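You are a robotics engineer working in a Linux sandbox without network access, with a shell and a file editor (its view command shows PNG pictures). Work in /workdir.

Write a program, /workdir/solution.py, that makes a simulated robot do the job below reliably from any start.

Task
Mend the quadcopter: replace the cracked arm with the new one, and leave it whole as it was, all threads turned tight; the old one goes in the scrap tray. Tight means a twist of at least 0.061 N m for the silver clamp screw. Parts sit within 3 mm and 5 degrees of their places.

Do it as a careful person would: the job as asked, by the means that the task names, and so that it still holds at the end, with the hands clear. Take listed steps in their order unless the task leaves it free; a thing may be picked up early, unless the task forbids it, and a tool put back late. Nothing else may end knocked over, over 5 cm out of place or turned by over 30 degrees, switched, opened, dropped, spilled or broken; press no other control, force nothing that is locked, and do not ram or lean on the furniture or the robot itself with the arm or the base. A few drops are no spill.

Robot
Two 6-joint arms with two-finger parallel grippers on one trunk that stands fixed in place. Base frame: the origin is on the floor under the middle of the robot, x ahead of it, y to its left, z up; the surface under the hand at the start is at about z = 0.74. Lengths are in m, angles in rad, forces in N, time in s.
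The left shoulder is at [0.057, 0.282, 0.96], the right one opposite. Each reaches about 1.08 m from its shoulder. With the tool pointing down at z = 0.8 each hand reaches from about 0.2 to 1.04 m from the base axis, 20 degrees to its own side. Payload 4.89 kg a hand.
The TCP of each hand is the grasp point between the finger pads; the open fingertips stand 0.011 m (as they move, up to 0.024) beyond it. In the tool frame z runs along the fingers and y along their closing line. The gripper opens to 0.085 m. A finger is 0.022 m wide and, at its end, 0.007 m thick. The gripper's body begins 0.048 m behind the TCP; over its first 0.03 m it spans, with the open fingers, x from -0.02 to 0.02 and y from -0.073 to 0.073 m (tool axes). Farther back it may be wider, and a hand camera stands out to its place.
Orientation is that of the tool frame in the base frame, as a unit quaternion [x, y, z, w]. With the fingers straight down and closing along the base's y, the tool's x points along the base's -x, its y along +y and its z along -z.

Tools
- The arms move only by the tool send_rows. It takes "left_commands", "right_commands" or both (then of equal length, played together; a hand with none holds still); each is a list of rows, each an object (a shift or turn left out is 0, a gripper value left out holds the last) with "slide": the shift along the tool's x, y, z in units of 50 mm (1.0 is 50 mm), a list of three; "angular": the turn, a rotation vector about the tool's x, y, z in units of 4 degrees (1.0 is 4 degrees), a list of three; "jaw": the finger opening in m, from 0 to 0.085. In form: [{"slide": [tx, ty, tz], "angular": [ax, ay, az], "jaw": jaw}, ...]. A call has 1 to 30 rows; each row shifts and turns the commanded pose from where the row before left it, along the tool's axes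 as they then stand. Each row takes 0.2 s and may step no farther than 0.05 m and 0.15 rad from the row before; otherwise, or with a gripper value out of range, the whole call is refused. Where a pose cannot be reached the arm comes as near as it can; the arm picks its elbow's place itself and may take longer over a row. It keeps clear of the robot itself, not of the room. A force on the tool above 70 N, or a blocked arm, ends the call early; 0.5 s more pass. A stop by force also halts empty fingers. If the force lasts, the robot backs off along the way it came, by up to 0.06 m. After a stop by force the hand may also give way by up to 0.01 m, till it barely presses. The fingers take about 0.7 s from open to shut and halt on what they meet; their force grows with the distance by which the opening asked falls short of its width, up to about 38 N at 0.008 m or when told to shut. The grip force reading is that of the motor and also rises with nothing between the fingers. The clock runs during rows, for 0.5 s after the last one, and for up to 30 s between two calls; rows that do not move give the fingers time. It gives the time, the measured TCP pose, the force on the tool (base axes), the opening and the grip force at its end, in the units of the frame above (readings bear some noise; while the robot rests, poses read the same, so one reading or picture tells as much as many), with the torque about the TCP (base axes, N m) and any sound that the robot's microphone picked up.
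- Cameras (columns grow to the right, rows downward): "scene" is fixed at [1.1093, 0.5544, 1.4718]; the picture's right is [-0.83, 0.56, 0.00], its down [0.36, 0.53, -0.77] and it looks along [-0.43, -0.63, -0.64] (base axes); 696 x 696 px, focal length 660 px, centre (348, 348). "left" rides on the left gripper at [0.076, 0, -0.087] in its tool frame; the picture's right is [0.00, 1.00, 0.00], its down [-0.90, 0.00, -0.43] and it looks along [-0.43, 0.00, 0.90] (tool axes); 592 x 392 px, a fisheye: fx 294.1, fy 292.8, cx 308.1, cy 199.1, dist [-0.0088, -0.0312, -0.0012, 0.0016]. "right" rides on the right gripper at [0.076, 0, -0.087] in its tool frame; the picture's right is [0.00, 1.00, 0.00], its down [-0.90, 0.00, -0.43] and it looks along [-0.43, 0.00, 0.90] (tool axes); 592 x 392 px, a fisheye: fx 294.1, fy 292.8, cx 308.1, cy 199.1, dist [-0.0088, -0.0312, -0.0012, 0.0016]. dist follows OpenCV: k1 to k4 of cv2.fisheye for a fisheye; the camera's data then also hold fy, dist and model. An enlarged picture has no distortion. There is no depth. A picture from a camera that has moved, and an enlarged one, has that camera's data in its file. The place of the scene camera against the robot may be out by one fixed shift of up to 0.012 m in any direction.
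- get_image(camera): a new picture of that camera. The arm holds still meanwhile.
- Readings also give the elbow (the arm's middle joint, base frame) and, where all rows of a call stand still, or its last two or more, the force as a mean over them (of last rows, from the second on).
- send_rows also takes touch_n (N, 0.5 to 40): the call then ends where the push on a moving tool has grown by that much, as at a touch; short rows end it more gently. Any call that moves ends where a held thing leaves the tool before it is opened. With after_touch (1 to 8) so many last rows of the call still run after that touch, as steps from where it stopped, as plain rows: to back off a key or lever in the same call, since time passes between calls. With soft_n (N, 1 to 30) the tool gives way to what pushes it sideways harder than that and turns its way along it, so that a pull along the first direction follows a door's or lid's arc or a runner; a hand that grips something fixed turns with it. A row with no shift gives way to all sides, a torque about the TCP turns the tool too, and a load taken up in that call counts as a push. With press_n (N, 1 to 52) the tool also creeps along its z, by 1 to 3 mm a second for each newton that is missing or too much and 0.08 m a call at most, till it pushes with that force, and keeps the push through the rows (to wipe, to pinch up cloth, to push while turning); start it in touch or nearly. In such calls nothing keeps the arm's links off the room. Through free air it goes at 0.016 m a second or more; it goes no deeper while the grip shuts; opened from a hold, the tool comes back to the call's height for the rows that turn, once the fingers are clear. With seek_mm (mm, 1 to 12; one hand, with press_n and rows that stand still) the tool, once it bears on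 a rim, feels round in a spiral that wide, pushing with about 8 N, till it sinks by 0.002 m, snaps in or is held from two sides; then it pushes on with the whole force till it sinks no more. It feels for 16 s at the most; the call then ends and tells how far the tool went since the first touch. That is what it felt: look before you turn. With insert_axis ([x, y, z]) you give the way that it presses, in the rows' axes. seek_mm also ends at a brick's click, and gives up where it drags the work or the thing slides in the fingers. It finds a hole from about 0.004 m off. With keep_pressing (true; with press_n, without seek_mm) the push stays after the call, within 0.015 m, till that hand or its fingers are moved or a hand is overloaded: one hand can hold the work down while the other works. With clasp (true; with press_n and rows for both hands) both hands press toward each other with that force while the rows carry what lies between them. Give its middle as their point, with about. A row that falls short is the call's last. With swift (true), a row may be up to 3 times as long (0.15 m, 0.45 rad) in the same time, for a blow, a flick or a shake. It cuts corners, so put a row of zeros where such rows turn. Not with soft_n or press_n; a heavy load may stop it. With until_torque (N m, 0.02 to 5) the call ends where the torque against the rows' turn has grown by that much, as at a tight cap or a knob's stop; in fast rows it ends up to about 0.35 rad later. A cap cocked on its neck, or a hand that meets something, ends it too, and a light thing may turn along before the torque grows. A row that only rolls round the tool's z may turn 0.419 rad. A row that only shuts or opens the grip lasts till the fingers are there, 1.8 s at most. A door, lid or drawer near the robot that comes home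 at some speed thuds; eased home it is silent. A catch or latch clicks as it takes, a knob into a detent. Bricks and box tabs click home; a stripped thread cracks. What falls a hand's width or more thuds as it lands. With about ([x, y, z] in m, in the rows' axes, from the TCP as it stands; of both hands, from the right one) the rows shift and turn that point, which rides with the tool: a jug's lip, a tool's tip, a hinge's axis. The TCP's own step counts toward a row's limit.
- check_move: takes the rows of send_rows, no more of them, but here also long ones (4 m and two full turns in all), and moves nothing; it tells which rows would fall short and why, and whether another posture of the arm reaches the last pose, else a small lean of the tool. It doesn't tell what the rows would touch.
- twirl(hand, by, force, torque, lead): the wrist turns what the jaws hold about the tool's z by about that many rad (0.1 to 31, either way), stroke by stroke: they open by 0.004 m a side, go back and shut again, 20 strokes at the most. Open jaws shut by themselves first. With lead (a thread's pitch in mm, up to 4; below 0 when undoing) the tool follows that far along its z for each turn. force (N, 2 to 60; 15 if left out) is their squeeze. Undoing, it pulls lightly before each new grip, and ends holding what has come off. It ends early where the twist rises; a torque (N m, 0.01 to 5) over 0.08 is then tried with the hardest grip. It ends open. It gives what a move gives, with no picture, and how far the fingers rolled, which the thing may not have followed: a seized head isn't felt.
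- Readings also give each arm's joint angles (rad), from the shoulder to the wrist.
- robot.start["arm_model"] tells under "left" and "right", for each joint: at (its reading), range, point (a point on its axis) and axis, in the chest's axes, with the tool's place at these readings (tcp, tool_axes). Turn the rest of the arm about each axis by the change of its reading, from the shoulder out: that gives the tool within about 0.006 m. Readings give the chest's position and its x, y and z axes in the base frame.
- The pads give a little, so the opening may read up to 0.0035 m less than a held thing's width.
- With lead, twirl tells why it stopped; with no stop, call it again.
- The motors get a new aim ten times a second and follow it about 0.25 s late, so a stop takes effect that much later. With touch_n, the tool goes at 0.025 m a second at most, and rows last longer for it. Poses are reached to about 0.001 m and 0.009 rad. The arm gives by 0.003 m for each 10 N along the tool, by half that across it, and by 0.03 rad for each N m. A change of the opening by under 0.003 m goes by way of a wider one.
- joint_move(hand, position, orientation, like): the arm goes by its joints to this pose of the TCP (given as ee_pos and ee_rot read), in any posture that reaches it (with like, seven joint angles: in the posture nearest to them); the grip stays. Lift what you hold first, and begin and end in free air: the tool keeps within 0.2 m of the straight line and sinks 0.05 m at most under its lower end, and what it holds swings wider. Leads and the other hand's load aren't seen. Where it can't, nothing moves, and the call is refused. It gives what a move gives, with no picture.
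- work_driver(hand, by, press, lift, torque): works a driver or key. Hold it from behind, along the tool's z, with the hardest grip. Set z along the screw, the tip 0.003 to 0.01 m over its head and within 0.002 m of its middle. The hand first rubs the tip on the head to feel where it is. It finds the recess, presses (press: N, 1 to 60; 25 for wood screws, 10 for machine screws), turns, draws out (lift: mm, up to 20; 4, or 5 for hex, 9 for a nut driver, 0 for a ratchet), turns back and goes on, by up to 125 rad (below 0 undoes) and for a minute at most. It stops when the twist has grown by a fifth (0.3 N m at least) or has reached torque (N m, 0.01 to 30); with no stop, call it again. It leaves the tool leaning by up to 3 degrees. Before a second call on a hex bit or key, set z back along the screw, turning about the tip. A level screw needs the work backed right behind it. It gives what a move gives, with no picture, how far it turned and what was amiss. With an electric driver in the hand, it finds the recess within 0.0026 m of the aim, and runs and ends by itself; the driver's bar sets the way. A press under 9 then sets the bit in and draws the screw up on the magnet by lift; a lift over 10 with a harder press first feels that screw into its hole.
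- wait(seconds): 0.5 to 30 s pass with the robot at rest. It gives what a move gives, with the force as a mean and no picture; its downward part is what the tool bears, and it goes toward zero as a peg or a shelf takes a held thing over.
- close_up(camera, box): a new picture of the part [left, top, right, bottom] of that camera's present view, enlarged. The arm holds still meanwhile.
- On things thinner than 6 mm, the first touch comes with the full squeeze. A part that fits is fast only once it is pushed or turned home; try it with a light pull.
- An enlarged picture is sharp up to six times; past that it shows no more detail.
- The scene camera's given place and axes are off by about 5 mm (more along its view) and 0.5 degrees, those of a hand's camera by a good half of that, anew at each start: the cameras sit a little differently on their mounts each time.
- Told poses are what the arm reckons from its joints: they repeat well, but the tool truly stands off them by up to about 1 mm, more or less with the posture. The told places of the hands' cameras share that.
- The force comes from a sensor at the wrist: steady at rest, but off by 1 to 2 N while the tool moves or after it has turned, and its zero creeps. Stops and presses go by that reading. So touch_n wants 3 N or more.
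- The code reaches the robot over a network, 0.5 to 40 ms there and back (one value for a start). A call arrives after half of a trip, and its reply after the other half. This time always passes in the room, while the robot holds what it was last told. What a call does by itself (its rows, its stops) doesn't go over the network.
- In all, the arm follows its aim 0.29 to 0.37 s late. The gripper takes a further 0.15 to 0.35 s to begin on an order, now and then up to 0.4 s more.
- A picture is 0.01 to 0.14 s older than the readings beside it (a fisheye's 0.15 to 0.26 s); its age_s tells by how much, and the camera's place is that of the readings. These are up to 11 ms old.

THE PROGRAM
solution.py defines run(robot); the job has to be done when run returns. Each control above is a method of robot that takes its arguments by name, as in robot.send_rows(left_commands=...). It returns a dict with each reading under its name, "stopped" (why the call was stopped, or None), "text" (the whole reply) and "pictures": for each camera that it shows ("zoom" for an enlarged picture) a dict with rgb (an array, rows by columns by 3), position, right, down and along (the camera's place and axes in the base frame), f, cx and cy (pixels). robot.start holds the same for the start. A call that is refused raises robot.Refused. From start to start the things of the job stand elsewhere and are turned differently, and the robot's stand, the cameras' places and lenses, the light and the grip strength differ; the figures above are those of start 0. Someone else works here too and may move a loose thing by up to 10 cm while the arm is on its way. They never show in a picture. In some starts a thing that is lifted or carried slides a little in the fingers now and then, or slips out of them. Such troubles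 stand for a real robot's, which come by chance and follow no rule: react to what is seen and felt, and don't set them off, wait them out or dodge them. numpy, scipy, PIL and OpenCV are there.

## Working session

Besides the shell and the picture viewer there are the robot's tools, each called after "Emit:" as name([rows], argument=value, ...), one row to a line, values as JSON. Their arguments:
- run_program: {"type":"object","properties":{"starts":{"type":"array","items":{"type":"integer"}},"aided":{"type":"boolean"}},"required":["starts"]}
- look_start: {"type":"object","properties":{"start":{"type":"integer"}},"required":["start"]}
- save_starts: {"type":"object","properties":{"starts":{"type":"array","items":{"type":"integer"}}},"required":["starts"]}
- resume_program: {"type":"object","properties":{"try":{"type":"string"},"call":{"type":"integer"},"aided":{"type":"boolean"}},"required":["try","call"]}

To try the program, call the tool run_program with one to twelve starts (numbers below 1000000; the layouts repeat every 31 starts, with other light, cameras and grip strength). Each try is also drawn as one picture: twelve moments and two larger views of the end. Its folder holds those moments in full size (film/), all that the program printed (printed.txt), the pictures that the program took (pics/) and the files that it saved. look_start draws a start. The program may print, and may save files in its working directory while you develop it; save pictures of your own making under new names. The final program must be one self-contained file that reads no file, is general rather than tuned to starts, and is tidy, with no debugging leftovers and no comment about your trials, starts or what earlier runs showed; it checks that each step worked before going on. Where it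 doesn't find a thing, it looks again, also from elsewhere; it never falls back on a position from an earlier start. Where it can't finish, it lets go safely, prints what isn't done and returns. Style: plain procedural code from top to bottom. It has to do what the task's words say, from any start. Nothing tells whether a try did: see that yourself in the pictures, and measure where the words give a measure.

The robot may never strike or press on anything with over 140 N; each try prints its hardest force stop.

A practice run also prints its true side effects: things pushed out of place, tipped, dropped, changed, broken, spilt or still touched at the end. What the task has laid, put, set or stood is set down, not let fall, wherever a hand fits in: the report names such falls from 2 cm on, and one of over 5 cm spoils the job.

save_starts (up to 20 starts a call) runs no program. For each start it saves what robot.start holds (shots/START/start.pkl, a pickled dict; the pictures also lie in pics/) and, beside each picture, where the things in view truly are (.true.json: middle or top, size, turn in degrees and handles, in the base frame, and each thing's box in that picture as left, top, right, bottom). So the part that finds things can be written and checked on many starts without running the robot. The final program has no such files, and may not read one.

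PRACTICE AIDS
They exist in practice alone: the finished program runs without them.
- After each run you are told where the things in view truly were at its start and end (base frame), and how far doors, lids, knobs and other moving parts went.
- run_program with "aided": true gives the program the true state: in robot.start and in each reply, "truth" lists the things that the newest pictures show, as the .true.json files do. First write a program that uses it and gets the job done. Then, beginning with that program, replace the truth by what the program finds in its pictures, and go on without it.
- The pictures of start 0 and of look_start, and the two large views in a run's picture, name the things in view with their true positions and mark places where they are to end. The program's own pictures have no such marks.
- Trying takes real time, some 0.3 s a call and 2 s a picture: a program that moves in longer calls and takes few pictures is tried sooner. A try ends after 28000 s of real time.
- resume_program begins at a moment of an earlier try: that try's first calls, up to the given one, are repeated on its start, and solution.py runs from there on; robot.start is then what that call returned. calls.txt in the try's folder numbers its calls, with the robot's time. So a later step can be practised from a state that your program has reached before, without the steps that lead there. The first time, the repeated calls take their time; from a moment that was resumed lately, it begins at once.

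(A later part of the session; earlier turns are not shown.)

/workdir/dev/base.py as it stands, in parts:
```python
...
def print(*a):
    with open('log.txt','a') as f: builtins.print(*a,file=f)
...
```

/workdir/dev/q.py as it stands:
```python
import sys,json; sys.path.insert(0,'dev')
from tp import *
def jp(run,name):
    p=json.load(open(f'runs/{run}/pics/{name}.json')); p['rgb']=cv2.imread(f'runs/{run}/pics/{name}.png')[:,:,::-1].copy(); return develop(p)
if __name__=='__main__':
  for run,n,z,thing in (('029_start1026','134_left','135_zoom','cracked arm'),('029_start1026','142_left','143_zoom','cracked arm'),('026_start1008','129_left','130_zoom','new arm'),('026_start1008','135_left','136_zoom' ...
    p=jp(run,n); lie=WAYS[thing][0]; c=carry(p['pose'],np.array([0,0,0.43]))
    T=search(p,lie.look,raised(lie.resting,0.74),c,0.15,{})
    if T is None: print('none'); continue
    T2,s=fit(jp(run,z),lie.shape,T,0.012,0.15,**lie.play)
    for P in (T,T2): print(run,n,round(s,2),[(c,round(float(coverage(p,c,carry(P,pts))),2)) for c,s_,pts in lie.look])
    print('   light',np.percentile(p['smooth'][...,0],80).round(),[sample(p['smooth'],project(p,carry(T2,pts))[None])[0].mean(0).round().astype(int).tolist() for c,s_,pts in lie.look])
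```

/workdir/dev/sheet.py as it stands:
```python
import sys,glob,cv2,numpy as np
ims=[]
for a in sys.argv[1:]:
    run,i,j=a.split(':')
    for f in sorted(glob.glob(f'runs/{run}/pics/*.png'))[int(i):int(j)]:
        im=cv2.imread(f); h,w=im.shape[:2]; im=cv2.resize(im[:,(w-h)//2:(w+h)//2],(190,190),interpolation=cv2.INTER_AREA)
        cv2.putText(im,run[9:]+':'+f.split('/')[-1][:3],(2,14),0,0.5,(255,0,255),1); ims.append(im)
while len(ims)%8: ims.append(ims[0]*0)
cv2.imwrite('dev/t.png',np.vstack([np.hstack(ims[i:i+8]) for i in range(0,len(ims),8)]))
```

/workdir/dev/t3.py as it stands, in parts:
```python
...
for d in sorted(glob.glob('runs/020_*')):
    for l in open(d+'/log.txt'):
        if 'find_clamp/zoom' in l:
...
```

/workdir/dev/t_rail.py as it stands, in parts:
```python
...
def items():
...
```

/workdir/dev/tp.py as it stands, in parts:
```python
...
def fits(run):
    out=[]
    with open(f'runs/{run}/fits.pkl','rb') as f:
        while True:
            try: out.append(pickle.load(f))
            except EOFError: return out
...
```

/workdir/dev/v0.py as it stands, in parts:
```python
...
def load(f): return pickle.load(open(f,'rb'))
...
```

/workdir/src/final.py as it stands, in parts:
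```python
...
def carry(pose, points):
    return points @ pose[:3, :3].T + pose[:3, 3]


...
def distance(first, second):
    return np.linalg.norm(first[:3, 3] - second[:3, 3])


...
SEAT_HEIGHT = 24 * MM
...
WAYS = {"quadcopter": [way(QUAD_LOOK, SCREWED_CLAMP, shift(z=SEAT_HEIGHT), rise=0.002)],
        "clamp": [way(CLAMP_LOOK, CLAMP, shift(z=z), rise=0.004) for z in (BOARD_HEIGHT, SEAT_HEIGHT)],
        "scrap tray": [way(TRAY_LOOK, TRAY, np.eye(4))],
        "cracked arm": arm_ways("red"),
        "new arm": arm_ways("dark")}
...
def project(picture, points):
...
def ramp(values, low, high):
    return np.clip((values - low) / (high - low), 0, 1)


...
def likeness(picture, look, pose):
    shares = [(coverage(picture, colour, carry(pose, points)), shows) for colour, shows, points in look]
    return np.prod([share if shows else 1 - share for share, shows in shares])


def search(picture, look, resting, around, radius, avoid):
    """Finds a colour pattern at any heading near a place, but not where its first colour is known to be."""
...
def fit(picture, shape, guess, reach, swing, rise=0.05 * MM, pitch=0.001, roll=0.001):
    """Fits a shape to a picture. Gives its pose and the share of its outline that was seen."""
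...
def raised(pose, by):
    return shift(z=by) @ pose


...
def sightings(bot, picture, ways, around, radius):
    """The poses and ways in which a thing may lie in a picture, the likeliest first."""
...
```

View /workdir/dev/t.png

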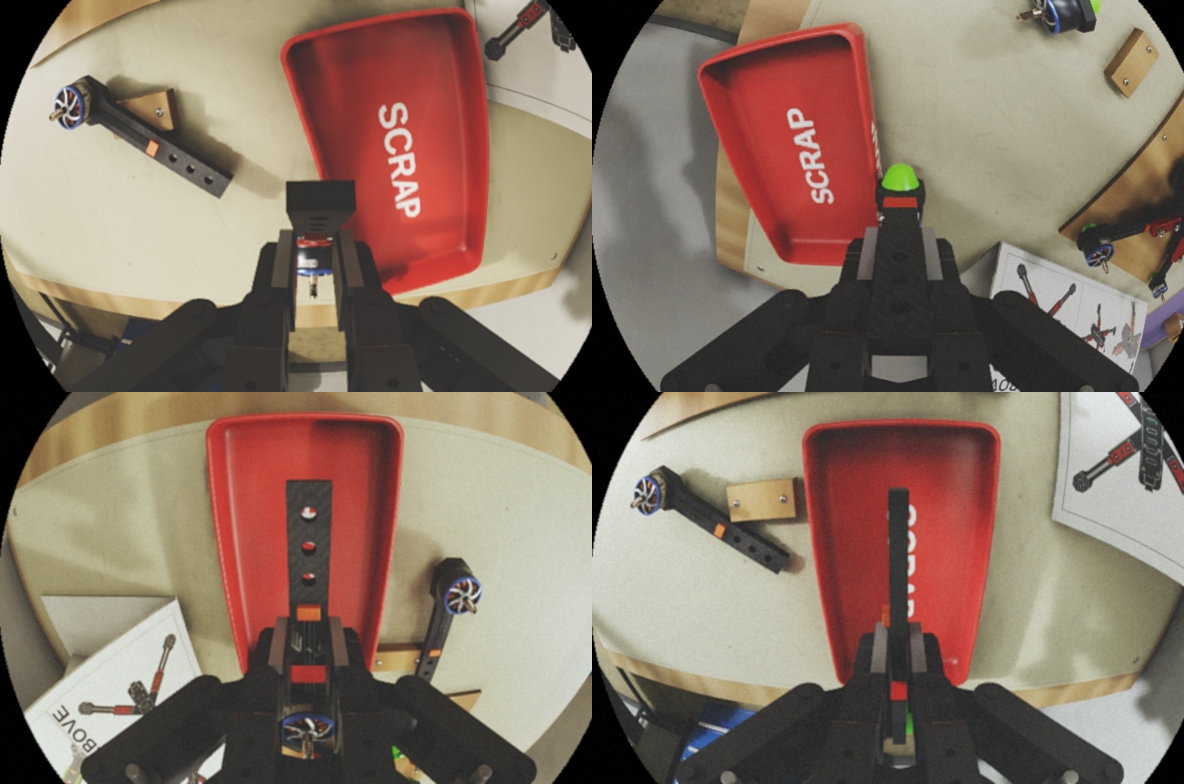

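```bash
cd /workdir; grep -B2 -H "left the tool" runs/0*/log.txt | cut -c1-210 | sed 's#runs/##; s#/log.txt##' | head -120; cat runs/029_start1024/calls.txt | sed -n 108,128p | cut -c1-200
```

```text
008_start1-   TRUTH new[0.818,0.09,0.772]/-180/0 red[0.859,0.09,0.77]/179/0 sil[0.872,0.09,0.77]/59/0 sil[0.846,0.091,0.77]/59/0 cra[0.799,-0.207,0.765]/-14/6 lon[0.928,0.09,0.778]/-136/0
008_start1-107 jaw err [-0.9 -0.4  0.6] deg [-0.1  0.1 -0.1] t 179.0 p [0.8711, 0.0896, 0.8041] F [-7.7, 3.1, -11.3] Tz 0.03 w 0.007 g 30.2 j6 2.848 
008_start1:108 drive err [-0.1  0.5  2.4] deg [-0.2 -0.2 99.5] t 181.6 p [0.8719, 0.0905, 0.8052] F [4.9, -4.1, 10.9] Tz 0.02 w 0.0 g 21.0 j6 -0.265 ['stopped in row 11 (left hand): the held thing 
--
008_start1-   TRUTH new[0.818,0.089,0.772]/180/0 red[0.859,0.089,0.77]/-180/0 sil[0.872,0.089,0.769]/-105/0 sil[0.846,0.088,0.77]/61/0 cra[0.799,-0.207,0.765]/-14/6 lon[0.928,0.089,0.778]/-134/0
008_start1-118 jaw err [-0.3 -0.1  1.8] deg [ 0.1 -0.   1.5] t 191.4 p [0.8457, 0.0899, 0.8053] F [-0.1, -0.7, 1.1] Tz -0.02 w 0.0 g 21.7 j6 2.876 
008_start1:119 drive err [0.1 0.1 2.3] deg [   0.5   -0.3 -149.5] t 193.0 p [0.8461, 0.0901, 0.8051] F [1.6, -1.3, 4.9] Tz 0.04 w 0.0 g 21.1 j6 1.672 ['stopped in row 6 (left hand): the held thing 
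--
008_start11-80 jaw err [ 0.3 -0.2  0. ] deg [0.  0.2 0.2] t 138.6 p [0.5132, -0.1754, 0.7692] F [0.5, 0.2, 0.0] Tz -0.01 w 0.0161 g 38.0 j6 -2.271 
008_start11-   TRUTH new[0.514,-0.175,0.762]/-171/6 red[0.551,0.156,0.751]/-135/0 sil[0.56,0.165,0.759]/116/0 sil[0.542,0.146,0.759]/116/0 cra[0.735,-0.084,0.765]/-90/6 lon[0.643,0.17,0.778]/-90/0
008_start11:82 rows err [  1.2   0.3 -26.1] deg [-0.4  2.3  0.3] t 141.0 p [0.5141, -0.1749, 0.8339] F [0.5, 0.4, -0.4] Tz 0.0 w 0.0 g 30.3 j6 -2.251 ['stopped in row 9 (left hand): the held thing 
--
008_start17-80 jaw err [0.1 0.5 0.5] deg [-0.2  0.1  0. ] t 141.7 p [0.6991, -0.036, 0.7697] F [0.7, -0.2, -0.3] Tz 0.01 w 0.016 g 20.4 j6 -0.024 
008_start17-   TRUTH new[0.698,-0.036,0.762]/-27/6 red[0.889,0.18,0.751]/-180/0 sil[0.902,0.181,0.759]/62/0 sil[0.876,0.18,0.759]/61/0 cra[0.856,-0.117,0.765]/-135/6 lon[0.964,0.125,0.778]/-135/0
008_start17:82 rows err [-0.3  0.5 -4.5] deg [-0.1 -0.4  0. ] t 144.3 p [0.6987, -0.036, 0.8555] F [0.3, 0.8, 0.4] Tz -0.01 w 0.0 g 15.9 j6 -0.021 ['stopped in row 9 (left hand): the held thing lef
--
008_start9-80 jaw err [ 0.  -0.4  2. ] deg [0.  0.1 0.3] t 144.9 p [0.6352, -0.0918, 0.7773] F [-1.1, 0.5, 4.6] Tz -0.01 w 0.0 g 20.4 j6 3.005 
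008_start9-   TRUTH new[0.635,-0.092,0.761]/141/6 red[0.601,0.106,0.751]/-135/0 sil[0.61,0.115,0.759]/115/0 sil[0.592,0.097,0.759]/111/0 cra[0.767,-0.125,0.765]/-89/6 lon[0.693,0.12,0.778]/-90/0
008_start9:82 rows err [  0.5  -0.1 -80.8] deg [3.8 4.8 0.2] t 146.1 p [0.6346, -0.0914, 0.7792] F [0.0, -0.3, -0.4] Tz -0.02 w 0.0 g 24.5 j6 3.005 ['stopped in row 3 (left hand): the held thing le
--
011_start0-159 tighten_screws/drive_screw/stroke t 335.6 p [836.7 55.2 800.3] F [-0.8 -0.9 -1.7] Tz 0.05 w 8.1 g 38.3 j6 -2.85  
011_start0-160 tighten_screws/drive_screw/stroke t 339.7 p [836.8 54.8 799.8] F [-0.1 0.6 2.7] Tz -0.01 w 14.0 g 0.1 j6 2.847  
011_start0:161 tighten_screws/drive_screw/stroke t 341.7 p [837.0 54.3 803.4] F [-0.8 0.8 4.5] Tz 0.0 w 0.0 g 30.5 j6 2.585  ['stopped in row 6 (left hand): the held thing left the tool; the comman
--
011_start10-88 find_tray/locate/likely_places PIC scene TRUTH new[650 -105 766]/71/0 red[601 105 751]/-135/0 sil[611 114 759]/102/0 sil[591 95 760]/98/12 cra[616 41 790]/-134/0 lon[693 120 778]/-89
011_start10-   search TRAY_LOOK [775 -140 740] yaw -92 like 0.97
011_start10:89 locate/survey/travel t 195.8 p [612.8 37.5 865.6] F [0.1 1.5 -2.8] Tz -0.08 w 0.0 g 32.9 j6 -0.778  ['stopped in row 7 (left hand): the held thing left the tool; the commanded p']
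--
011_start11-114 fit_new_arm/pick_arm/rise t 230.4 p [511.1 -176.3 797.1] F [0.5 -0.1 0.0] Tz 0.0 w 16.1 g 37.6 j6 -2.272  
011_start11-   => pick_arm [-44.9 0.0 -13.9] [0.0 0.2 0.0] 
011_start11:115 fit_new_arm/travel t 232.2 p [515.2 -114.6 865.6] F [-0.1 1.1 0.8] Tz 0.04 w 0.0 g 30.6 j6 -1.89  ['stopped in row 7 (left hand): the held thing left the tool; the commanded p']
--
011_start22-189 tighten_screws/drive_screw/stroke t 396.6 p [635.3 61.5 800.1] F [-0.5 8.3 -2.4] Tz -0.12 w 8.0 g 41.2 j6 -2.861  
011_start22-190 tighten_screws/drive_screw/stroke t 400.6 p [635.1 60.8 799.8] F [1.9 -6.3 4.9] Tz 0.14 w 13.7 g 0.2 j6 2.85  
011_start22:191 tighten_screws/drive_screw/stroke t 402.6 p [634.4 60.4 803.4] F [1.3 -5.7 6.3] Tz 0.2 w 0.0 g 32.4 j6 2.508  ['stopped in row 6 (left hand): the held thing left the tool; the comma
--
011_start5-16 find_cracked_arm/feel_height t 23.8 p [847.7 18.5 821.2] F [0.5 2.0 -1.0] Tz 0.06 w 2.7 g 0.0 j6 -2.82  
011_start5-17 find_cracked_arm/feel_height/lower t 26.3 p [847.3 18.4 803.6] F [0.3 0.3 0.7] Tz 0.01 w 0.0 g 17.7 j6 -2.82 {'touch_n': 3} ['stopped in row 10 (left hand): the force on the tool chan
011_start5:18 find_cracked_arm/feel_height/rise t 27.1 p [847.2 18.6 804.0] F [0.3 -0.2 0.2] Tz 0.0 w 2.0 g 0.1 j6 -2.82  ['stopped in row 2 (left hand): the held thing left the tool; the commanded
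--
011_start9-254 tighten_screws/drive_screw/stroke t 546.0 p [635.9 61.1 800.4] F [-2.1 2.6 2.1] Tz 0.09 w 8.0 g 31.2 j6 -2.85  
011_start9-255 tighten_screws/drive_screw/stroke t 550.3 p [636.1 60.3 800.4] F [0.3 -0.5 -3.2] Tz -0.06 w 13.3 g 0.1 j6 2.847  
011_start9:256 tighten_screws/drive_screw/stroke t 552.7 p [636.1 59.4 803.7] F [0.8 0.9 -0.8] Tz -0.02 w 0.0 g 24.0 j6 1.868  ['stopped in row 8 (left hand): the held thing left the tool; the comm
--
012_start15-71 pick_arm/lower t 112.8 p [738.6 16.3 765.4] F [-0.9 0.0 -0.2] Tz 0.01 w 24.0 g 0.0 j6 -0.211 {'touch_n': 3} 
012_start15-72 pick_arm/set_jaw t 114.1 p [738.6 16.3 765.5] F [-0.1 0.7 0.2] Tz 0.02 w 16.0 g 38.4 j6 -0.211  
012_start15:73 pick_arm/rise t 116.3 p [738.4 16.2 794.9] F [-0.2 -0.9 -0.8] Tz 0.0 w 0.0 g 31.4 j6 -0.211  ['stopped in row 7 (left hand): the held thing left the tool; the commanded p']
--
012_start19-77 pick_arm/rise t 116.4 p [623.3 -73.4 797.9] F [-0.1 0.5 -1.3] Tz -0.01 w 15.9 g 28.7 j6 0.834  
012_start19-   => pick_arm [-45.1 0.0 -14.9] [0.0 -0.5 0.0] 
012_start19:78 travel t 119.8 p [453.0 153.2 865.9] F [0.3 4.3 -0.2] Tz -0.17 w 0.0 g 22.6 j6 -0.766  ['stopped in row 15 (left hand): the held thing left the tool; the commanded ']
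--
013_start19-   => lifts_freely True 
013_start19-203 rise t 390.2 p [730.8 -55.1 846.7] F [-0.5 -0.3 -0.8] Tz 0.01 w 7.0 g 28.9 j6 -2.375  
013_start19:204 travel_near/travel t 392.1 p [730.8 -55.9 864.9] F [-1.6 -3.1 -0.3] Tz 0.12 w 0.0 g 22.9 j6 -0.503  ['stopped in row 8 (left hand): the held thing left the tool; the commanded p']
--
013_start8-110  t 231.8 p [785.4 82.9 824.6] F [0.2 0.3 -0.2] Tz 0.0 w 34.3 g 0.0 j6 -2.733  
013_start8-111 lower t 236.0 p [787.0 82.9 785.0] F [-0.2 -0.2 0.4] Tz 0.0 w 34.3 g 0.1 j6 -2.733 {'touch_n': 3} 
013_start8:112 set_jaw t 237.7 p [787.6 83.0 789.5] F [-0.2 0.4 1.5] Tz -0.01 w 0.0 g 21.0 j6 -2.74  ['stopped in row 1 (left hand): the held thing left the tool; the commanded p']
--
014_start10-195 fit_new_arm/carry_arm t 426.4 p [505.3 -73.9 818.3] F [0.2 -2.6 6.2] Tz 0.0 w 16.0 g 40.8 j6 -0.003  
014_start10-196 fit_new_arm/carry_arm t 427.6 p [482.1 -57.4 818.4] F [0.7 -2.8 5.9] Tz 0.01 w 16.0 g 40.7 j6 -0.003  
014_start10:197 fit_new_arm/set_down/lower t 429.9 p [482.4 -57.8 801.5] F [-0.9 -0.3 0.3] Tz 0.01 w 0.0 g 32.9 j6 -0.003 {'touch_n': 3} ['stopped in row 9 (left hand): the held thing left the tool
--
014_start10-242 fit_new_arm/seat_new_arm/carry_arm t 497.0 p [469.5 -49.0 818.3] F [0.1 -0.7 -1.3] Tz -0.02 w 16.0 g 40.7 j6 -0.01  
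014_start10-243 fit_new_arm/seat_new_arm/carry_arm t 498.5 p [504.8 -73.9 818.0] F [0.0 0.1 -1.0] Tz 0.0 w 16.0 g 41.0 j6 -0.012  
014_start10:244 fit_new_arm/seat_new_arm/carry_arm t 501.1 p [505.2 -74.1 819.0] F [0.0 -2.8 4.7] Tz -0.01 w 0.0 g 32.9 j6 -1.707  ['stopped in row 8 (left hand): the held thing left the tool; the 
--
014_start12-317 fit_new_arm/seat_new_arm/carry_arm t 533.6 p [625.4 59.0 817.8] F [0.2 -0.3 -0.7] Tz -0.02 w 15.9 g 23.0 j6 -0.002  
014_start12-318 fit_new_arm/seat_new_arm/carry_arm t 534.8 p [624.5 58.7 818.6] F [0.8 -0.3 -0.3] Tz -0.01 w 15.9 g 22.8 j6 -0.002  
014_start12:319 fit_new_arm/seat_new_arm/carry_arm t 537.9 p [624.6 59.3 818.0] F [-1.4 4.4 -1.4] Tz 0.01 w 0.0 g 17.9 j6 -2.786  ['stopped in row 10 (left hand): the held thing left the tool; the 
--
014_start12-454 tighten_screws/drive_screw/stroke t 814.2 p [811.1 55.6 800.5] F [-2.7 3.0 -1.7] Tz 0.0 w 8.1 g 23.3 j6 -2.85  
014_start12-455 tighten_screws/drive_screw/stroke t 818.1 p [811.0 55.7 800.2] F [2.5 -5.9 2.8] Tz -0.05 w 14.0 g 0.0 j6 2.85  
014_start12:456 tighten_screws/drive_screw/stroke t 820.1 p [812.1 56.3 803.8] F [1.8 -5.2 4.0] Tz -0.02 w 0.0 g 18.8 j6 2.573  ['stopped in row 6 (left hand): the held thing left the tool; the com
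--
014_start19-   => pick_arm [-57.6 0.0 -14.9] [0.0 -0.3 0.0] 
014_start19-116 scrap_cracked_arm/carry_arm t 240.4 p [723.1 -20.1 818.1] F [-0.1 0.3 -0.6] Tz -0.01 w 15.9 g 28.4 j6 -2.604  
014_start19:117 scrap_cracked_arm/carry_arm t 242.5 p [624.7 -20.3 818.4] F [0.3 0.1 -0.2] Tz 0.02 w 0.0 g 23.6 j6 -2.541  ['stopped in row 6 (left hand): the held thing left the tool; the commande
--
014_start19-143 scrap_cracked_arm/carry_arm t 281.8 p [623.8 -20.6 818.5] F [0.4 0.4 -0.4] Tz 0.01 w 15.9 g 28.8 j6 -2.653  
014_start19-144 scrap_cracked_arm/carry_arm t 285.4 p [624.6 -20.3 818.7] F [-2.2 -7.6 0.3] Tz 0.58 w 15.9 g 29.0 j6 1.124  
014_start19:145 scrap_cracked_arm/carry_arm t 287.8 p [733.5 -225.6 818.8] F [-4.2 -8.1 1.0] Tz 0.6 w 0.0 g 23.2 j6 1.281  ['stopped in row 10 (left hand): the held thing left the tool; the command
--
014_start19-193 fit_new_arm/pick_arm/lifts_freely t 361.2 p [612.8 -50.9 777.1] F [-0.2 0.2 -0.7] Tz -0.02 w 6.7 g 28.8 j6 0.895  
014_start19-   => lifts_freely True 
014_start19:194 fit_new_arm/pick_arm/rise t 363.4 p [612.7 -50.8 797.0] F [-0.2 0.0 -0.5] Tz 0.01 w 0.0 g 22.3 j6 0.895  ['stopped in row 6 (left hand): the held thing left the tool; the commanded 
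--
014_start6-   => pick_arm [12.1 0.0 -18.1] [0.0 -0.2 0.0] 
014_start6-398 fit_new_arm/carry_arm t 762.6 p [640.1 141.3 817.7] F [0.3 0.5 -0.5] Tz -0.05 w 0.0 g 27.6 j6 0.003  
014_start6:399 locate/survey/travel t 763.4 p [640.6 141.9 819.6] F [-0.3 0.0 0.5] Tz -0.02 w 0.0 g 28.2 j6 0.003  ['stopped in row 2 (left hand): the held thing left the tool; the commanded p']
--
014_start7-285 tighten_screws/drive_screw/stroke t 568.1 p [810.9 55.8 800.4] F [2.6 2.7 -0.3] Tz 0.14 w 7.9 g 31.5 j6 -2.855  
014_start7-286 tighten_screws/drive_screw/stroke t 572.5 p [810.6 56.5 799.1] F [-3.0 -6.9 2.4] Tz -0.15 w 13.9 g 0.1 j6 2.852  
014_start7:287 tighten_screws/drive_screw/stroke t 574.7 p [812.1 56.8 803.8] F [-3.6 -6.1 4.1] Tz -0.1 w 0.0 g 24.8 j6 2.524  ['stopped in row 6 (left hand): the held thing left the tool; the comm
--
014_start8-   => pick_arm [11.8 0.0 -16.4] [0.0 -0.1 0.0] 
014_start8-360 fit_new_arm/carry_arm t 598.7 p [574.5 70.8 817.6] F [0.1 -0.1 0.0] Tz -0.01 w 0.0 g 23.3 j6 -0.019  
014_start8:361 locate/survey/travel t 599.4 p [575.0 70.9 816.9] F [0.6 0.5 -0.2] Tz -0.01 w 0.0 g 23.3 j6 -0.019  ['stopped in row 1 (left hand): the held thing left the tool; the commanded p']
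--
014_start8-373 fit_new_arm/stand_arm_up/lower t 617.5 p [618.4 -8.7 767.7] F [-0.1 -0.1 0.0] Tz 0.01 w 42.0 g 0.1 j6 1.765 {'touch_n': 3} 
014_start8-374 fit_new_arm/stand_arm_up/set_jaw t 618.9 p [618.4 -8.7 767.8] F [-0.4 0.1 0.1] Tz 0.0 w 28.1 g 28.8 j6 1.766  
014_start8:375 fit_new_arm/stand_arm_up t 621.8 p [635.3 9.8 801.0] F [2.4 -0.1 0.2] Tz 0.16 w 0.0 g 20.4 j6 1.07  ['stopped in row 12 (left hand): the held thing left the tool; the commanded ']
--
016_start23-16 find_cracked_arm/feel_height t 24.0 p [846.7 88.4 821.0] F [-4.1 5.2 -5.2] Tz -0.05 w 2.8 g 0.1 j6 -2.901  
016_start23-17 find_cracked_arm/feel_height/lower t 26.5 p [845.8 88.8 803.8] F [-0.3 0.0 1.6] Tz 0.01 w 0.0 g 7.5 j6 -2.901 {'touch_n': 3} ['stopped in row 10 (left hand): the force on the tool ch
016_start23:18 find_cracked_arm/feel_height/rise t 27.2 p [845.6 88.7 804.0] F [0.2 -0.4 0.0] Tz 0.01 w 2.0 g 0.1 j6 -2.901  ['stopped in row 2 (left hand): the held thing left the tool; the comman
--
016_start30-155 fit_new_arm/pick_arm/lifts_freely t 312.7 p [712.8 -22.7 775.9] F [-0.1 -0.4 -1.2] Tz 0.01 w 6.8 g 31.2 j6 1.538  
016_start30-   => lifts_freely True 
016_start30:156 fit_new_arm/pick_arm/rise t 314.9 p [712.6 -22.6 795.4] F [0.3 0.0 0.0] Tz 0.01 w 0.0 g 25.0 j6 1.538  ['stopped in row 6 (left hand): the held thing left the tool; the commanded p'
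--
016_start30-255 fit_new_arm/pick_arm/lifts_freely t 488.2 p [652.9 88.6 774.6] F [0.3 -0.5 -0.6] Tz -0.01 w 16.0 g 30.9 j6 -0.017  
016_start30-   => lifts_freely True 
016_start30:256 fit_new_arm/pick_arm/rise t 490.1 p [653.1 88.6 794.7] F [0.2 -0.3 -0.1] Tz 0.0 w 0.0 g 24.7 j6 -0.017  ['stopped in row 6 (left hand): the held thing left the tool; the commanded p
--
018_start33-92 scrap_cracked_arm/lay_in_tray/carry_arm t 200.0 p [814.6 89.0 818.1] F [-0.1 0.0 -1.8] Tz -0.02 w 16.0 g 40.1 j6 -2.899  
018_start33-93 scrap_cracked_arm/lay_in_tray/carry_arm t 202.2 p [657.9 90.6 816.8] F [-0.3 -0.4 0.0] Tz -0.03 w 16.0 g 39.7 j6 -2.843  
018_start33:94 scrap_cracked_arm/lay_in_tray/carry_arm t 205.5 p [659.1 90.4 818.2] F [-2.5 -0.3 4.9] Tz 0.15 w 0.0 g 32.5 j6 1.112  ['stopped in row 13 (left hand): the held thing left the tool; t
--
108 236.2 s close_up
109 239.8 s send_rows
110 239.9 s get_image
111 242.4 s send_rows
112 242.5 s get_image
113 243.0 s close_up
114 243.7 s close_up
115 247.3 s send_rows
116 247.4 s close_up
117 249.2 s send_rows
118 251.6 s send_rows
119 251.6 s close_up
120 253.1 s send_rows
121 254.3 s send_rows
122 255.6 s send_rows
123 259.6 s send_rows
124 261.1 s send_rows
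125 262.5 s send_rows
126 265.2 s send_rows
127 267.0 s send_rows
128 268.5 s send_rows
```

```bash
cd /workdir; grep -H "left the tool" runs/019*/log.txt runs/02*/log.txt | grep -v "feel_height\|stroke" | cut -c1-130 | sed 's#runs/##; s#/log.txt##'; python dev/sheet.py 029_start1020:0:0 027_start1020:19:27 029_start1026:19:27 029_start1029:25:33 026_start1000:25:33
```

```text
019_start33:98 scrap_cracked_arm/lay_in_tray/carry_arm t 209.3 p [658.4 89.2 816.8] F [-0.9 -0.9 3.6] Tz 0.11 w 0.0 g
019_start33:138 scrap_cracked_arm/lay_in_tray/carry_arm t 258.7 p [658.8 87.8 817.0] F [-2.2 -0.4 4.6] Tz 0.2 w 0.0 g
019_start33:160 locate/survey/travel t 289.6 p [615.5 96.2 797.3] F [0.0 0.6 -0.1] Tz -0.01 w 0.0 g 32.4 j6 -0.241  [
019_start47:127 fit_new_arm/seat_new_arm/carry_arm t 256.4 p [623.4 50.2 816.8] F [1.5 1.0 -1.4] Tz -0.04 w 0.0 g 20.
020_start54:248 put_clamp_back/carry_clamp t 451.6 p [859.7 89.8 817.4] F [0.3 0.0 0.6] Tz -0.04 w 0.0 g 36.3 j6 -2.9
020_start55:207 fit_new_arm/pick_arm/rise t 411.9 p [618.1 63.3 795.7] F [-0.6 0.2 0.0] Tz -0.02 w 0.0 g 32.8 j6 0.00
020_start58:470 put_clamp_back/carry_clamp t 873.8 p [896.2 194.5 790.7] F [0.4 -0.4 -0.2] Tz 0.0 w 0.0 g 25.8 j6 -2.
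020_start60:103 scrap_cracked_arm/lay_in_tray/carry_arm t 227.2 p [693.2 -160.7 820.2] F [-0.7 3.6 -1.6] Tz -0.01 w 0
020_start61:240 put_clamp_back/carry_clamp t 453.2 p [859.2 160.0 813.6] F [0.5 0.1 0.1] Tz 0.01 w 0.0 g 19.7 j6 -2.9
021_start11:70 set_clamp_aside/park_clamp/carry_clamp t 160.7 p [594.2 121.6 817.3] F [0.6 -0.6 -0.7] Tz -0.01 w 0.0 
021_start19:72 set_clamp_aside/park_clamp/carry_clamp t 164.3 p [824.2 50.5 816.8] F [0.5 0.0 -0.1] Tz 0.0 w 0.0 g 21
022_start11:198 stand_clamp_up/swing_upright/rise t 404.0 p [373.2 79.9 796.8] F [0.4 -0.8 0.4] Tz -0.06 w 0.0 g 30.7
022_start19:138 move_by_ends/park_clamp/carry_clamp t 284.2 p [755.2 69.1 817.7] F [-0.9 -0.1 0.9] Tz -0.02 w 0.0 g 2
023_start68:72 set_clamp_aside/park_clamp/carry_clamp t 172.2 p [895.2 125.2 817.3] F [-0.6 0.1 0.3] Tz 0.0 w 0.0 g 2
023_start71:96 scrap_cracked_arm/lay_in_tray/carry_arm t 212.8 p [502.2 -69.6 837.1] F [1.6 0.6 0.6] Tz -0.02 w 0.0 g
024_start74:153 fit_new_arm/seat_new_arm/carry_arm t 314.0 p [729.1 55.4 817.3] F [-0.2 0.0 0.3] Tz 0.0 w 0.0 g 32.2 
024_start78:234 locate/survey/travel t 445.3 p [626.2 51.7 796.5] F [-0.2 -0.7 -0.9] Tz 0.01 w 0.0 g 18.9 j6 -0.012  
024_start83:216 fit_new_arm/seat_new_arm/carry_arm t 417.5 p [660.8 87.1 813.7] F [-0.1 -0.1 -1.5] Tz -0.11 w 0.0 g 2
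025_start19:200 fit_new_arm/seat_new_arm/carry_arm t 391.2 p [623.1 -20.0 813.5] F [3.9 -0.6 -2.3] Tz 0.17 w 0.0 g 23
```

View /workdir/dev/t.png

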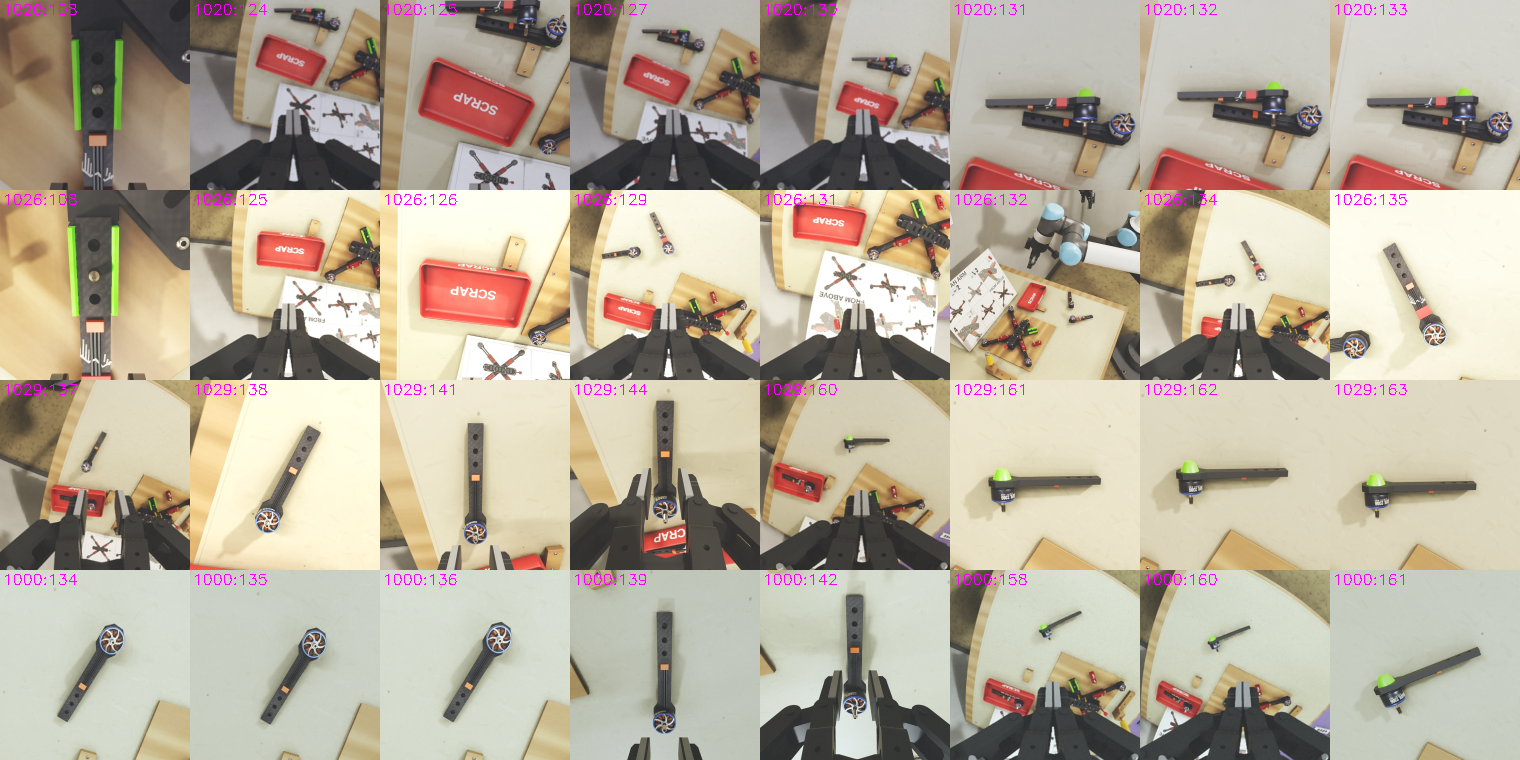

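```bash
cd /workdir; cat > dev/glare.py <<'E'
import sys,json,os; sys.path.insert(0,'dev')
from q import *
import final
from multiprocessing import Pool
def mk(o0,o1,d0,d1,w0=0.4,w1=0.25):
    def cm(picture):
        m=cm0(picture); r,g,b=np.moveaxis(picture['smooth'],-1,0); warm=(r-g)/(r+15); light=np.percentile(r,80)
        m['orange']=ramp(warm,o0,o1)*ramp((g-b)/(np.abs(r-b)+5),0.05,0.15)*ramp(r,70,120)
        m['dark']=ramp(np.maximum(r,g)/light,d0,d1)*ramp((r-b)/(r+15),w0,w1)
        return m
    return cm
cm0=final.colour_maps
V={'now':mk(.12,.28,.75,.5),'o':mk(.08,.22,.75,.5),'od':mk(.08,.22,.8,.55),'od2':mk(.08,.22,.85,.5)}
def one(run):
    out=[]
    names=sorted(os.path.basename(f)[:-4] for f in glob.glob(f'runs/{run}/pics/*.png'))
    for n,z in zip(names,names[1:]):
        if n.endswith('left') and z.endswith('zoom') and int(n[:3])>110:
            p=jp(run,n)
            if p['pose'][2,3]<1.05: continue
            c=carry(p['pose'],np.array([0,0,0.43])); best=None
            for thing in ('new arm','cracked arm'):
                lie=WAYS[thing][0]; p['maps']=V['od'](p)
                T=search(p,lie.look,raised(lie.resting,0.74),c,0.17,{})
                if T is None: continue
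                T2,s=fit(jp(run,z),lie.shape,T,0.012,0.15,**lie.play)
                if s>0.65:
                    other=WAYS['new arm' if thing[0]=='c' else 'cracked arm'][0]
                    row=[]
                    for k,cm in V.items():
                        p['maps']=cm(p); row.append((likeness(p,lie.look,T2),likeness(p,other.look,T2)))
                    out.append((run,n,thing,s,row))
    return out
if __name__=='__main__':
    runs=[r[5:] for r in sorted(glob.glob('runs/0*')) if r[5:8] in('017','019','020','023','024','026','027','029')]
    with Pool(8) as P: res=sum(P.map(one,runs),[])
    res.sort(key=lambda r:min(x[0] for x in r[4]))
    print(len(res))
    for r in res[:22]: print(r[0],r[1],r[2],round(r[3],2),[round(x[0],2) for x in r[4]])
    A=np.array([r[4] for r in res]); print(list(V)); print(np.percentile(A[...,0],[0,5,25,50],axis=0).round(2)); print('other max',A[...,1].max(0).round(3))
E
nproc; time python dev/glare.py
```

```text
2
243
023_start66 152_left new arm 0.94 [np.float32(0.12), np.float32(0.2), np.float32(0.37), np.float32(0.3)]
023_start66 143_left new arm 0.94 [np.float32(0.14), np.float32(0.24), np.float32(0.42), np.float32(0.34)]
023_start66 136_left new arm 0.94 [np.float32(0.14), np.float32(0.24), np.float32(0.43), np.float32(0.36)]
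029_start1026 156_left cracked arm 0.86 [np.float32(0.15), np.float32(0.27), np.float32(0.38), np.float32(0.32)]
023_start66 158_left new arm 0.94 [np.float32(0.16), np.float32(0.26), np.float32(0.42), np.float32(0.36)]
029_start1026 147_left cracked arm 0.9 [np.float32(0.17), np.float32(0.29), np.float32(0.38), np.float32(0.34)]
023_start66 180_left new arm 0.94 [np.float32(0.17), np.float32(0.27), np.float32(0.45), np.float32(0.37)]
023_start66 130_left new arm 0.94 [np.float32(0.17), np.float32(0.25), np.float32(0.44), np.float32(0.36)]
029_start1026 134_left cracked arm 0.87 [np.float32(0.18), np.float32(0.3), np.float32(0.42), np.float32(0.37)]
017_start32 128_left cracked arm 0.67 [np.float32(0.18), np.float32(0.18), np.float32(0.2), np.float32(0.2)]
019_start49 126_left new arm 0.67 [np.float32(0.18), np.float32(0.18), np.float32(0.19), np.float32(0.19)]
029_start1026 163_left cracked arm 0.87 [np.float32(0.18), np.float32(0.29), np.float32(0.42), np.float32(0.38)]
026_start1008 135_left new arm 0.94 [np.float32(0.18), np.float32(0.37), np.float32(0.5), np.float32(0.44)]
023_start66 167_left new arm 0.94 [np.float32(0.18), np.float32(0.28), np.float32(0.47), np.float32(0.4)]
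019_start33 137_left cracked arm 0.85 [np.float32(0.19), np.float32(0.35), np.float32(0.42), np.float32(0.39)]
019_start33 131_left cracked arm 0.84 [np.float32(0.19), np.float32(0.35), np.float32(0.42), np.float32(0.38)]
026_start1008 129_left new arm 0.93 [np.float32(0.19), np.float32(0.39), np.float32(0.51), np.float32(0.45)]
023_start65 140_left new arm 0.81 [np.float32(0.19), np.float32(0.37), np.float32(0.47), np.float32(0.43)]
029_start1033 135_left cracked arm 0.81 [np.float32(0.2), np.float32(0.21), np.float32(0.25), np.float32(0.25)]
023_start72 148_left cracked arm 0.81 [np.float32(0.2), np.float32(0.33), np.float32(0.4), np.float32(0.38)]
023_start65 148_left new arm 0.81 [np.float32(0.2), np.float32(0.36), np.float32(0.46), np.float32(0.44)]
029_start1026 142_left cracked arm 0.86 [np.float32(0.21), np.float32(0.32), np.float32(0.49), np.float32(0.43)]
['now', 'o', 'od', 'od2']
[[0.12 0.18 0.19 0.19]
 [0.18 0.29 0.42 0.36]
 [0.38 0.52 0.57 0.56]
 [0.57 0.62 0.66 0.65]]
other max [0.026 0.026 0.027 0.027]
real	5m10.275s
user	8m48.205s
sys	0m14.993s
```

```bash
cd /workdir; cat > dev/glare2.py <<'E'
import sys,json,os,re; sys.path.insert(0,'dev')
from glare import *
def one(run):
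    out=[]; cal=pickle.load(open(f'runs/{run}/cal.pkl','rb'))
    bot=SimpleNamespace(seat=cal['seat'],table=cal['seat'][2,3]-SEAT_HEIGHT,filled_tray=None)
    trays=[f for f in fits(run) if f['name']=='TRAY' and f['share']>0.4]
    L=open(f'runs/{run}/log.txt').read().split('\n'); stage=None
    ids=[int(l.split()[0]) for l in L if 'survey/snap PIC' in l]
    newat=min([int(l.split()[0]) for l in L if 'fit_new_arm' in l]+[9999])
    for i in ids:
        p=pic(run,i); tr={t['name']:t for t in p.get('truth') or [] if 'centre' in t}
        thing='quadcopter' if i<12 else 'new arm' if i>=newat-4 else 'cracked arm'
        if 12<=i<92: continue
        b=SimpleNamespace(**vars(bot))
        if thing=='quadcopter': b.seat=None
        if thing=='new arm': b.filled_tray=max([f for f in trays if f['id']==trays[-1]['id']],key=lambda f:f['share'])['pose']
        t=next((v for k,v in tr.items() if k.startswith(thing[:3]) and k.endswith(thing[-3:])),None)
        c=carry(p['pose'],np.array([0,0,0.43])); row=[]
        for k in ('now','od'):
            p['maps']=V[k](p); seen=sightings(b,p,WAYS[thing],c,0.25); good=bad=0
            for T,lie in seen:
                l=likeness(p,lie.look,T)
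                ok=distance(T,cal['seat'])<0.015 if thing=='quadcopter' else (t is not None and np.linalg.norm(carry(T,np.array([.041,0,0]))[:2]-t['centre'][:2])<0.03)
                if ok: good=max(good,l)
                else: bad=max(bad,l)
            row+=[round(float(good),2),round(float(bad),2)]
        out.append((run,i,thing,row))
    return out
if __name__=='__main__':
    runs=[r[5:] for r in sorted(glob.glob('runs/0*')) if r[5:8] in('023','024')]
    with Pool(2) as P: res=sum(P.map(one,runs,1),[])
    pickle.dump(res,open('dev/glare2.pkl','wb'))
    A=np.array([r[3] for r in res]); print(len(A)); print('wrong first: now',(A[:,1]>A[:,0]).sum(),'od',(A[:,3]>A[:,2]).sum())
    for r in res:
        if r[3][3]>0.12 and r[3][3]>0.6*r[3][2] or (r[2]=='quadcopter' and r[3][2]<0.5): print(r)
E
time python dev/glare2.py
```

```text
multiprocessing.pool.RemoteTraceback: 
"""
Traceback (most recent call last):
  File "/workdir/dev/glare2.py", line 9, in one
    newat=min([int(l.split()[0]) for l in L if 'fit_new_arm' in l]+[9999])
               ~~~^^^^^^^^^^^^^^
ValueError: invalid literal for int() with base 10: 'FORCED'
"""

The above exception was the direct cause of the following exception:

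Traceback (most recent call last):
  File "/workdir/dev/glare2.py", line 31, in <module>
    with Pool(2) as P: res=sum(P.map(one,runs,1),[])
                               ~~~~~^^^^^^^^^^^^
ValueError: invalid literal for int() with base 10: 'FORCED'

real	2m58.503s
user	4m32.270s
sys	0m20.906s
```

```bash
cd /workdir; sed -i "s/if 'fit_new_arm' in l\]/if 'fit_new_arm' in l and l[0]!=' ']/" dev/glare2.py; time python dev/glare2.py
```

```text
229
wrong first: now 16 od 16
('023_start66', 114, 'new arm', [0.0, 0.11, 0.0, 0.24])
('023_start66', 119, 'new arm', [0.0, 0.16, 0.0, 0.24])
('023_start66', 121, 'new arm', [0.0, 0.16, 0.18, 0.24])
('023_start66', 128, 'new arm', [0.0, 0.2, 0.0, 0.41])
('023_start66', 134, 'new arm', [0.0, 0.06, 0.0, 0.17])
('023_start66', 136, 'new arm', [0.0, 0.12, 0.0, 0.22])
('023_start66', 144, 'new arm', [0.0, 0.15, 0.19, 0.25])
('023_start66', 146, 'new arm', [0.0, 0.2, 0.0, 0.36])
('023_start66', 149, 'new arm', [0.0, 0.09, 0.0, 0.22])
('023_start69', 105, 'new arm', [0.0, 0.28, 0.0, 0.34])
('023_start71', 251, 'new arm', [0.0, 0.09, 0.0, 0.27])
('023_start71', 257, 'new arm', [0.0, 0.15, 0.0, 0.27])
('023_start72', 156, 'new arm', [0.0, 0.26, 0.0, 0.34])
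('024_start73', 159, 'new arm', [1.0, 0.13, 0.99, 0.66])
real	8m11.200s
user	13m24.767s
sys	0m48.373s
```

```bash
cd /workdir; cat > dev/glare3.py <<'E'
import sys; sys.path.insert(0,'dev')
from glare import *
ims=[]
for run,i in (('023_start66',121),('023_start66',128),('023_start66',136),('023_start69',105),('023_start72',156),('024_start73',159)):
    cal=pickle.load(open(f'runs/{run}/cal.pkl','rb'))
    b=SimpleNamespace(seat=cal['seat'],table=cal['seat'][2,3]-SEAT_HEIGHT,filled_tray=None)
    trays=[f for f in fits(run) if f['name']=='TRAY' and f['share']>0.4]
    b.filled_tray=max([f for f in trays if f['id']==trays[-1]['id']],key=lambda f:f['share'])['pose']
    p=pic(run,i); p['maps']=V['od'](p); c=carry(p['pose'],np.array([0,0,0.43])); im=p['rgb'][:,:,::-1].copy()
    print(run,i,[(t['name'],np.round(t['centre'],3)) for t in p['truth'] if 'new' in t['name'] and 'centre' in t])
    for T,lie in sightings(b,p,WAYS['new arm'],c,0.25)[:2]:
        a,e=project(p,carry(T,np.array([[-.025,0,0],[.1,0,0]]))).astype(int)
        cv2.arrowedLine(im,tuple(map(int,a)),tuple(map(int,e)),(255,0,255),1); cv2.putText(im,f'{likeness(p,lie.look,T):.2f}/{np.degrees(lie.angle):.0f}',tuple(map(int,e)),0,0.4,(255,0,0),1)
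    ims.append(im)
cv2.imwrite('dev/t.png',np.vstack([np.hstack(ims[i:i+3]) for i in (0,3)]))
E
python dev/glare3.py
```

```text
023_start66 121 [('new arm', array([ 0.684, -0.041,  0.761]))]
023_start66 128 [('new arm', array([ 0.684, -0.041,  0.761]))]
023_start66 136 [('new arm', array([ 0.684, -0.041,  0.761]))]
023_start69 105 [('new arm', array([ 0.623, -0.002,  0.761]))]
023_start72 156 [('new arm', array([ 0.679, -0.094,  0.766]))]
024_start73 159 [('new arm', array([0.532, 0.057, 0.759]))]
```

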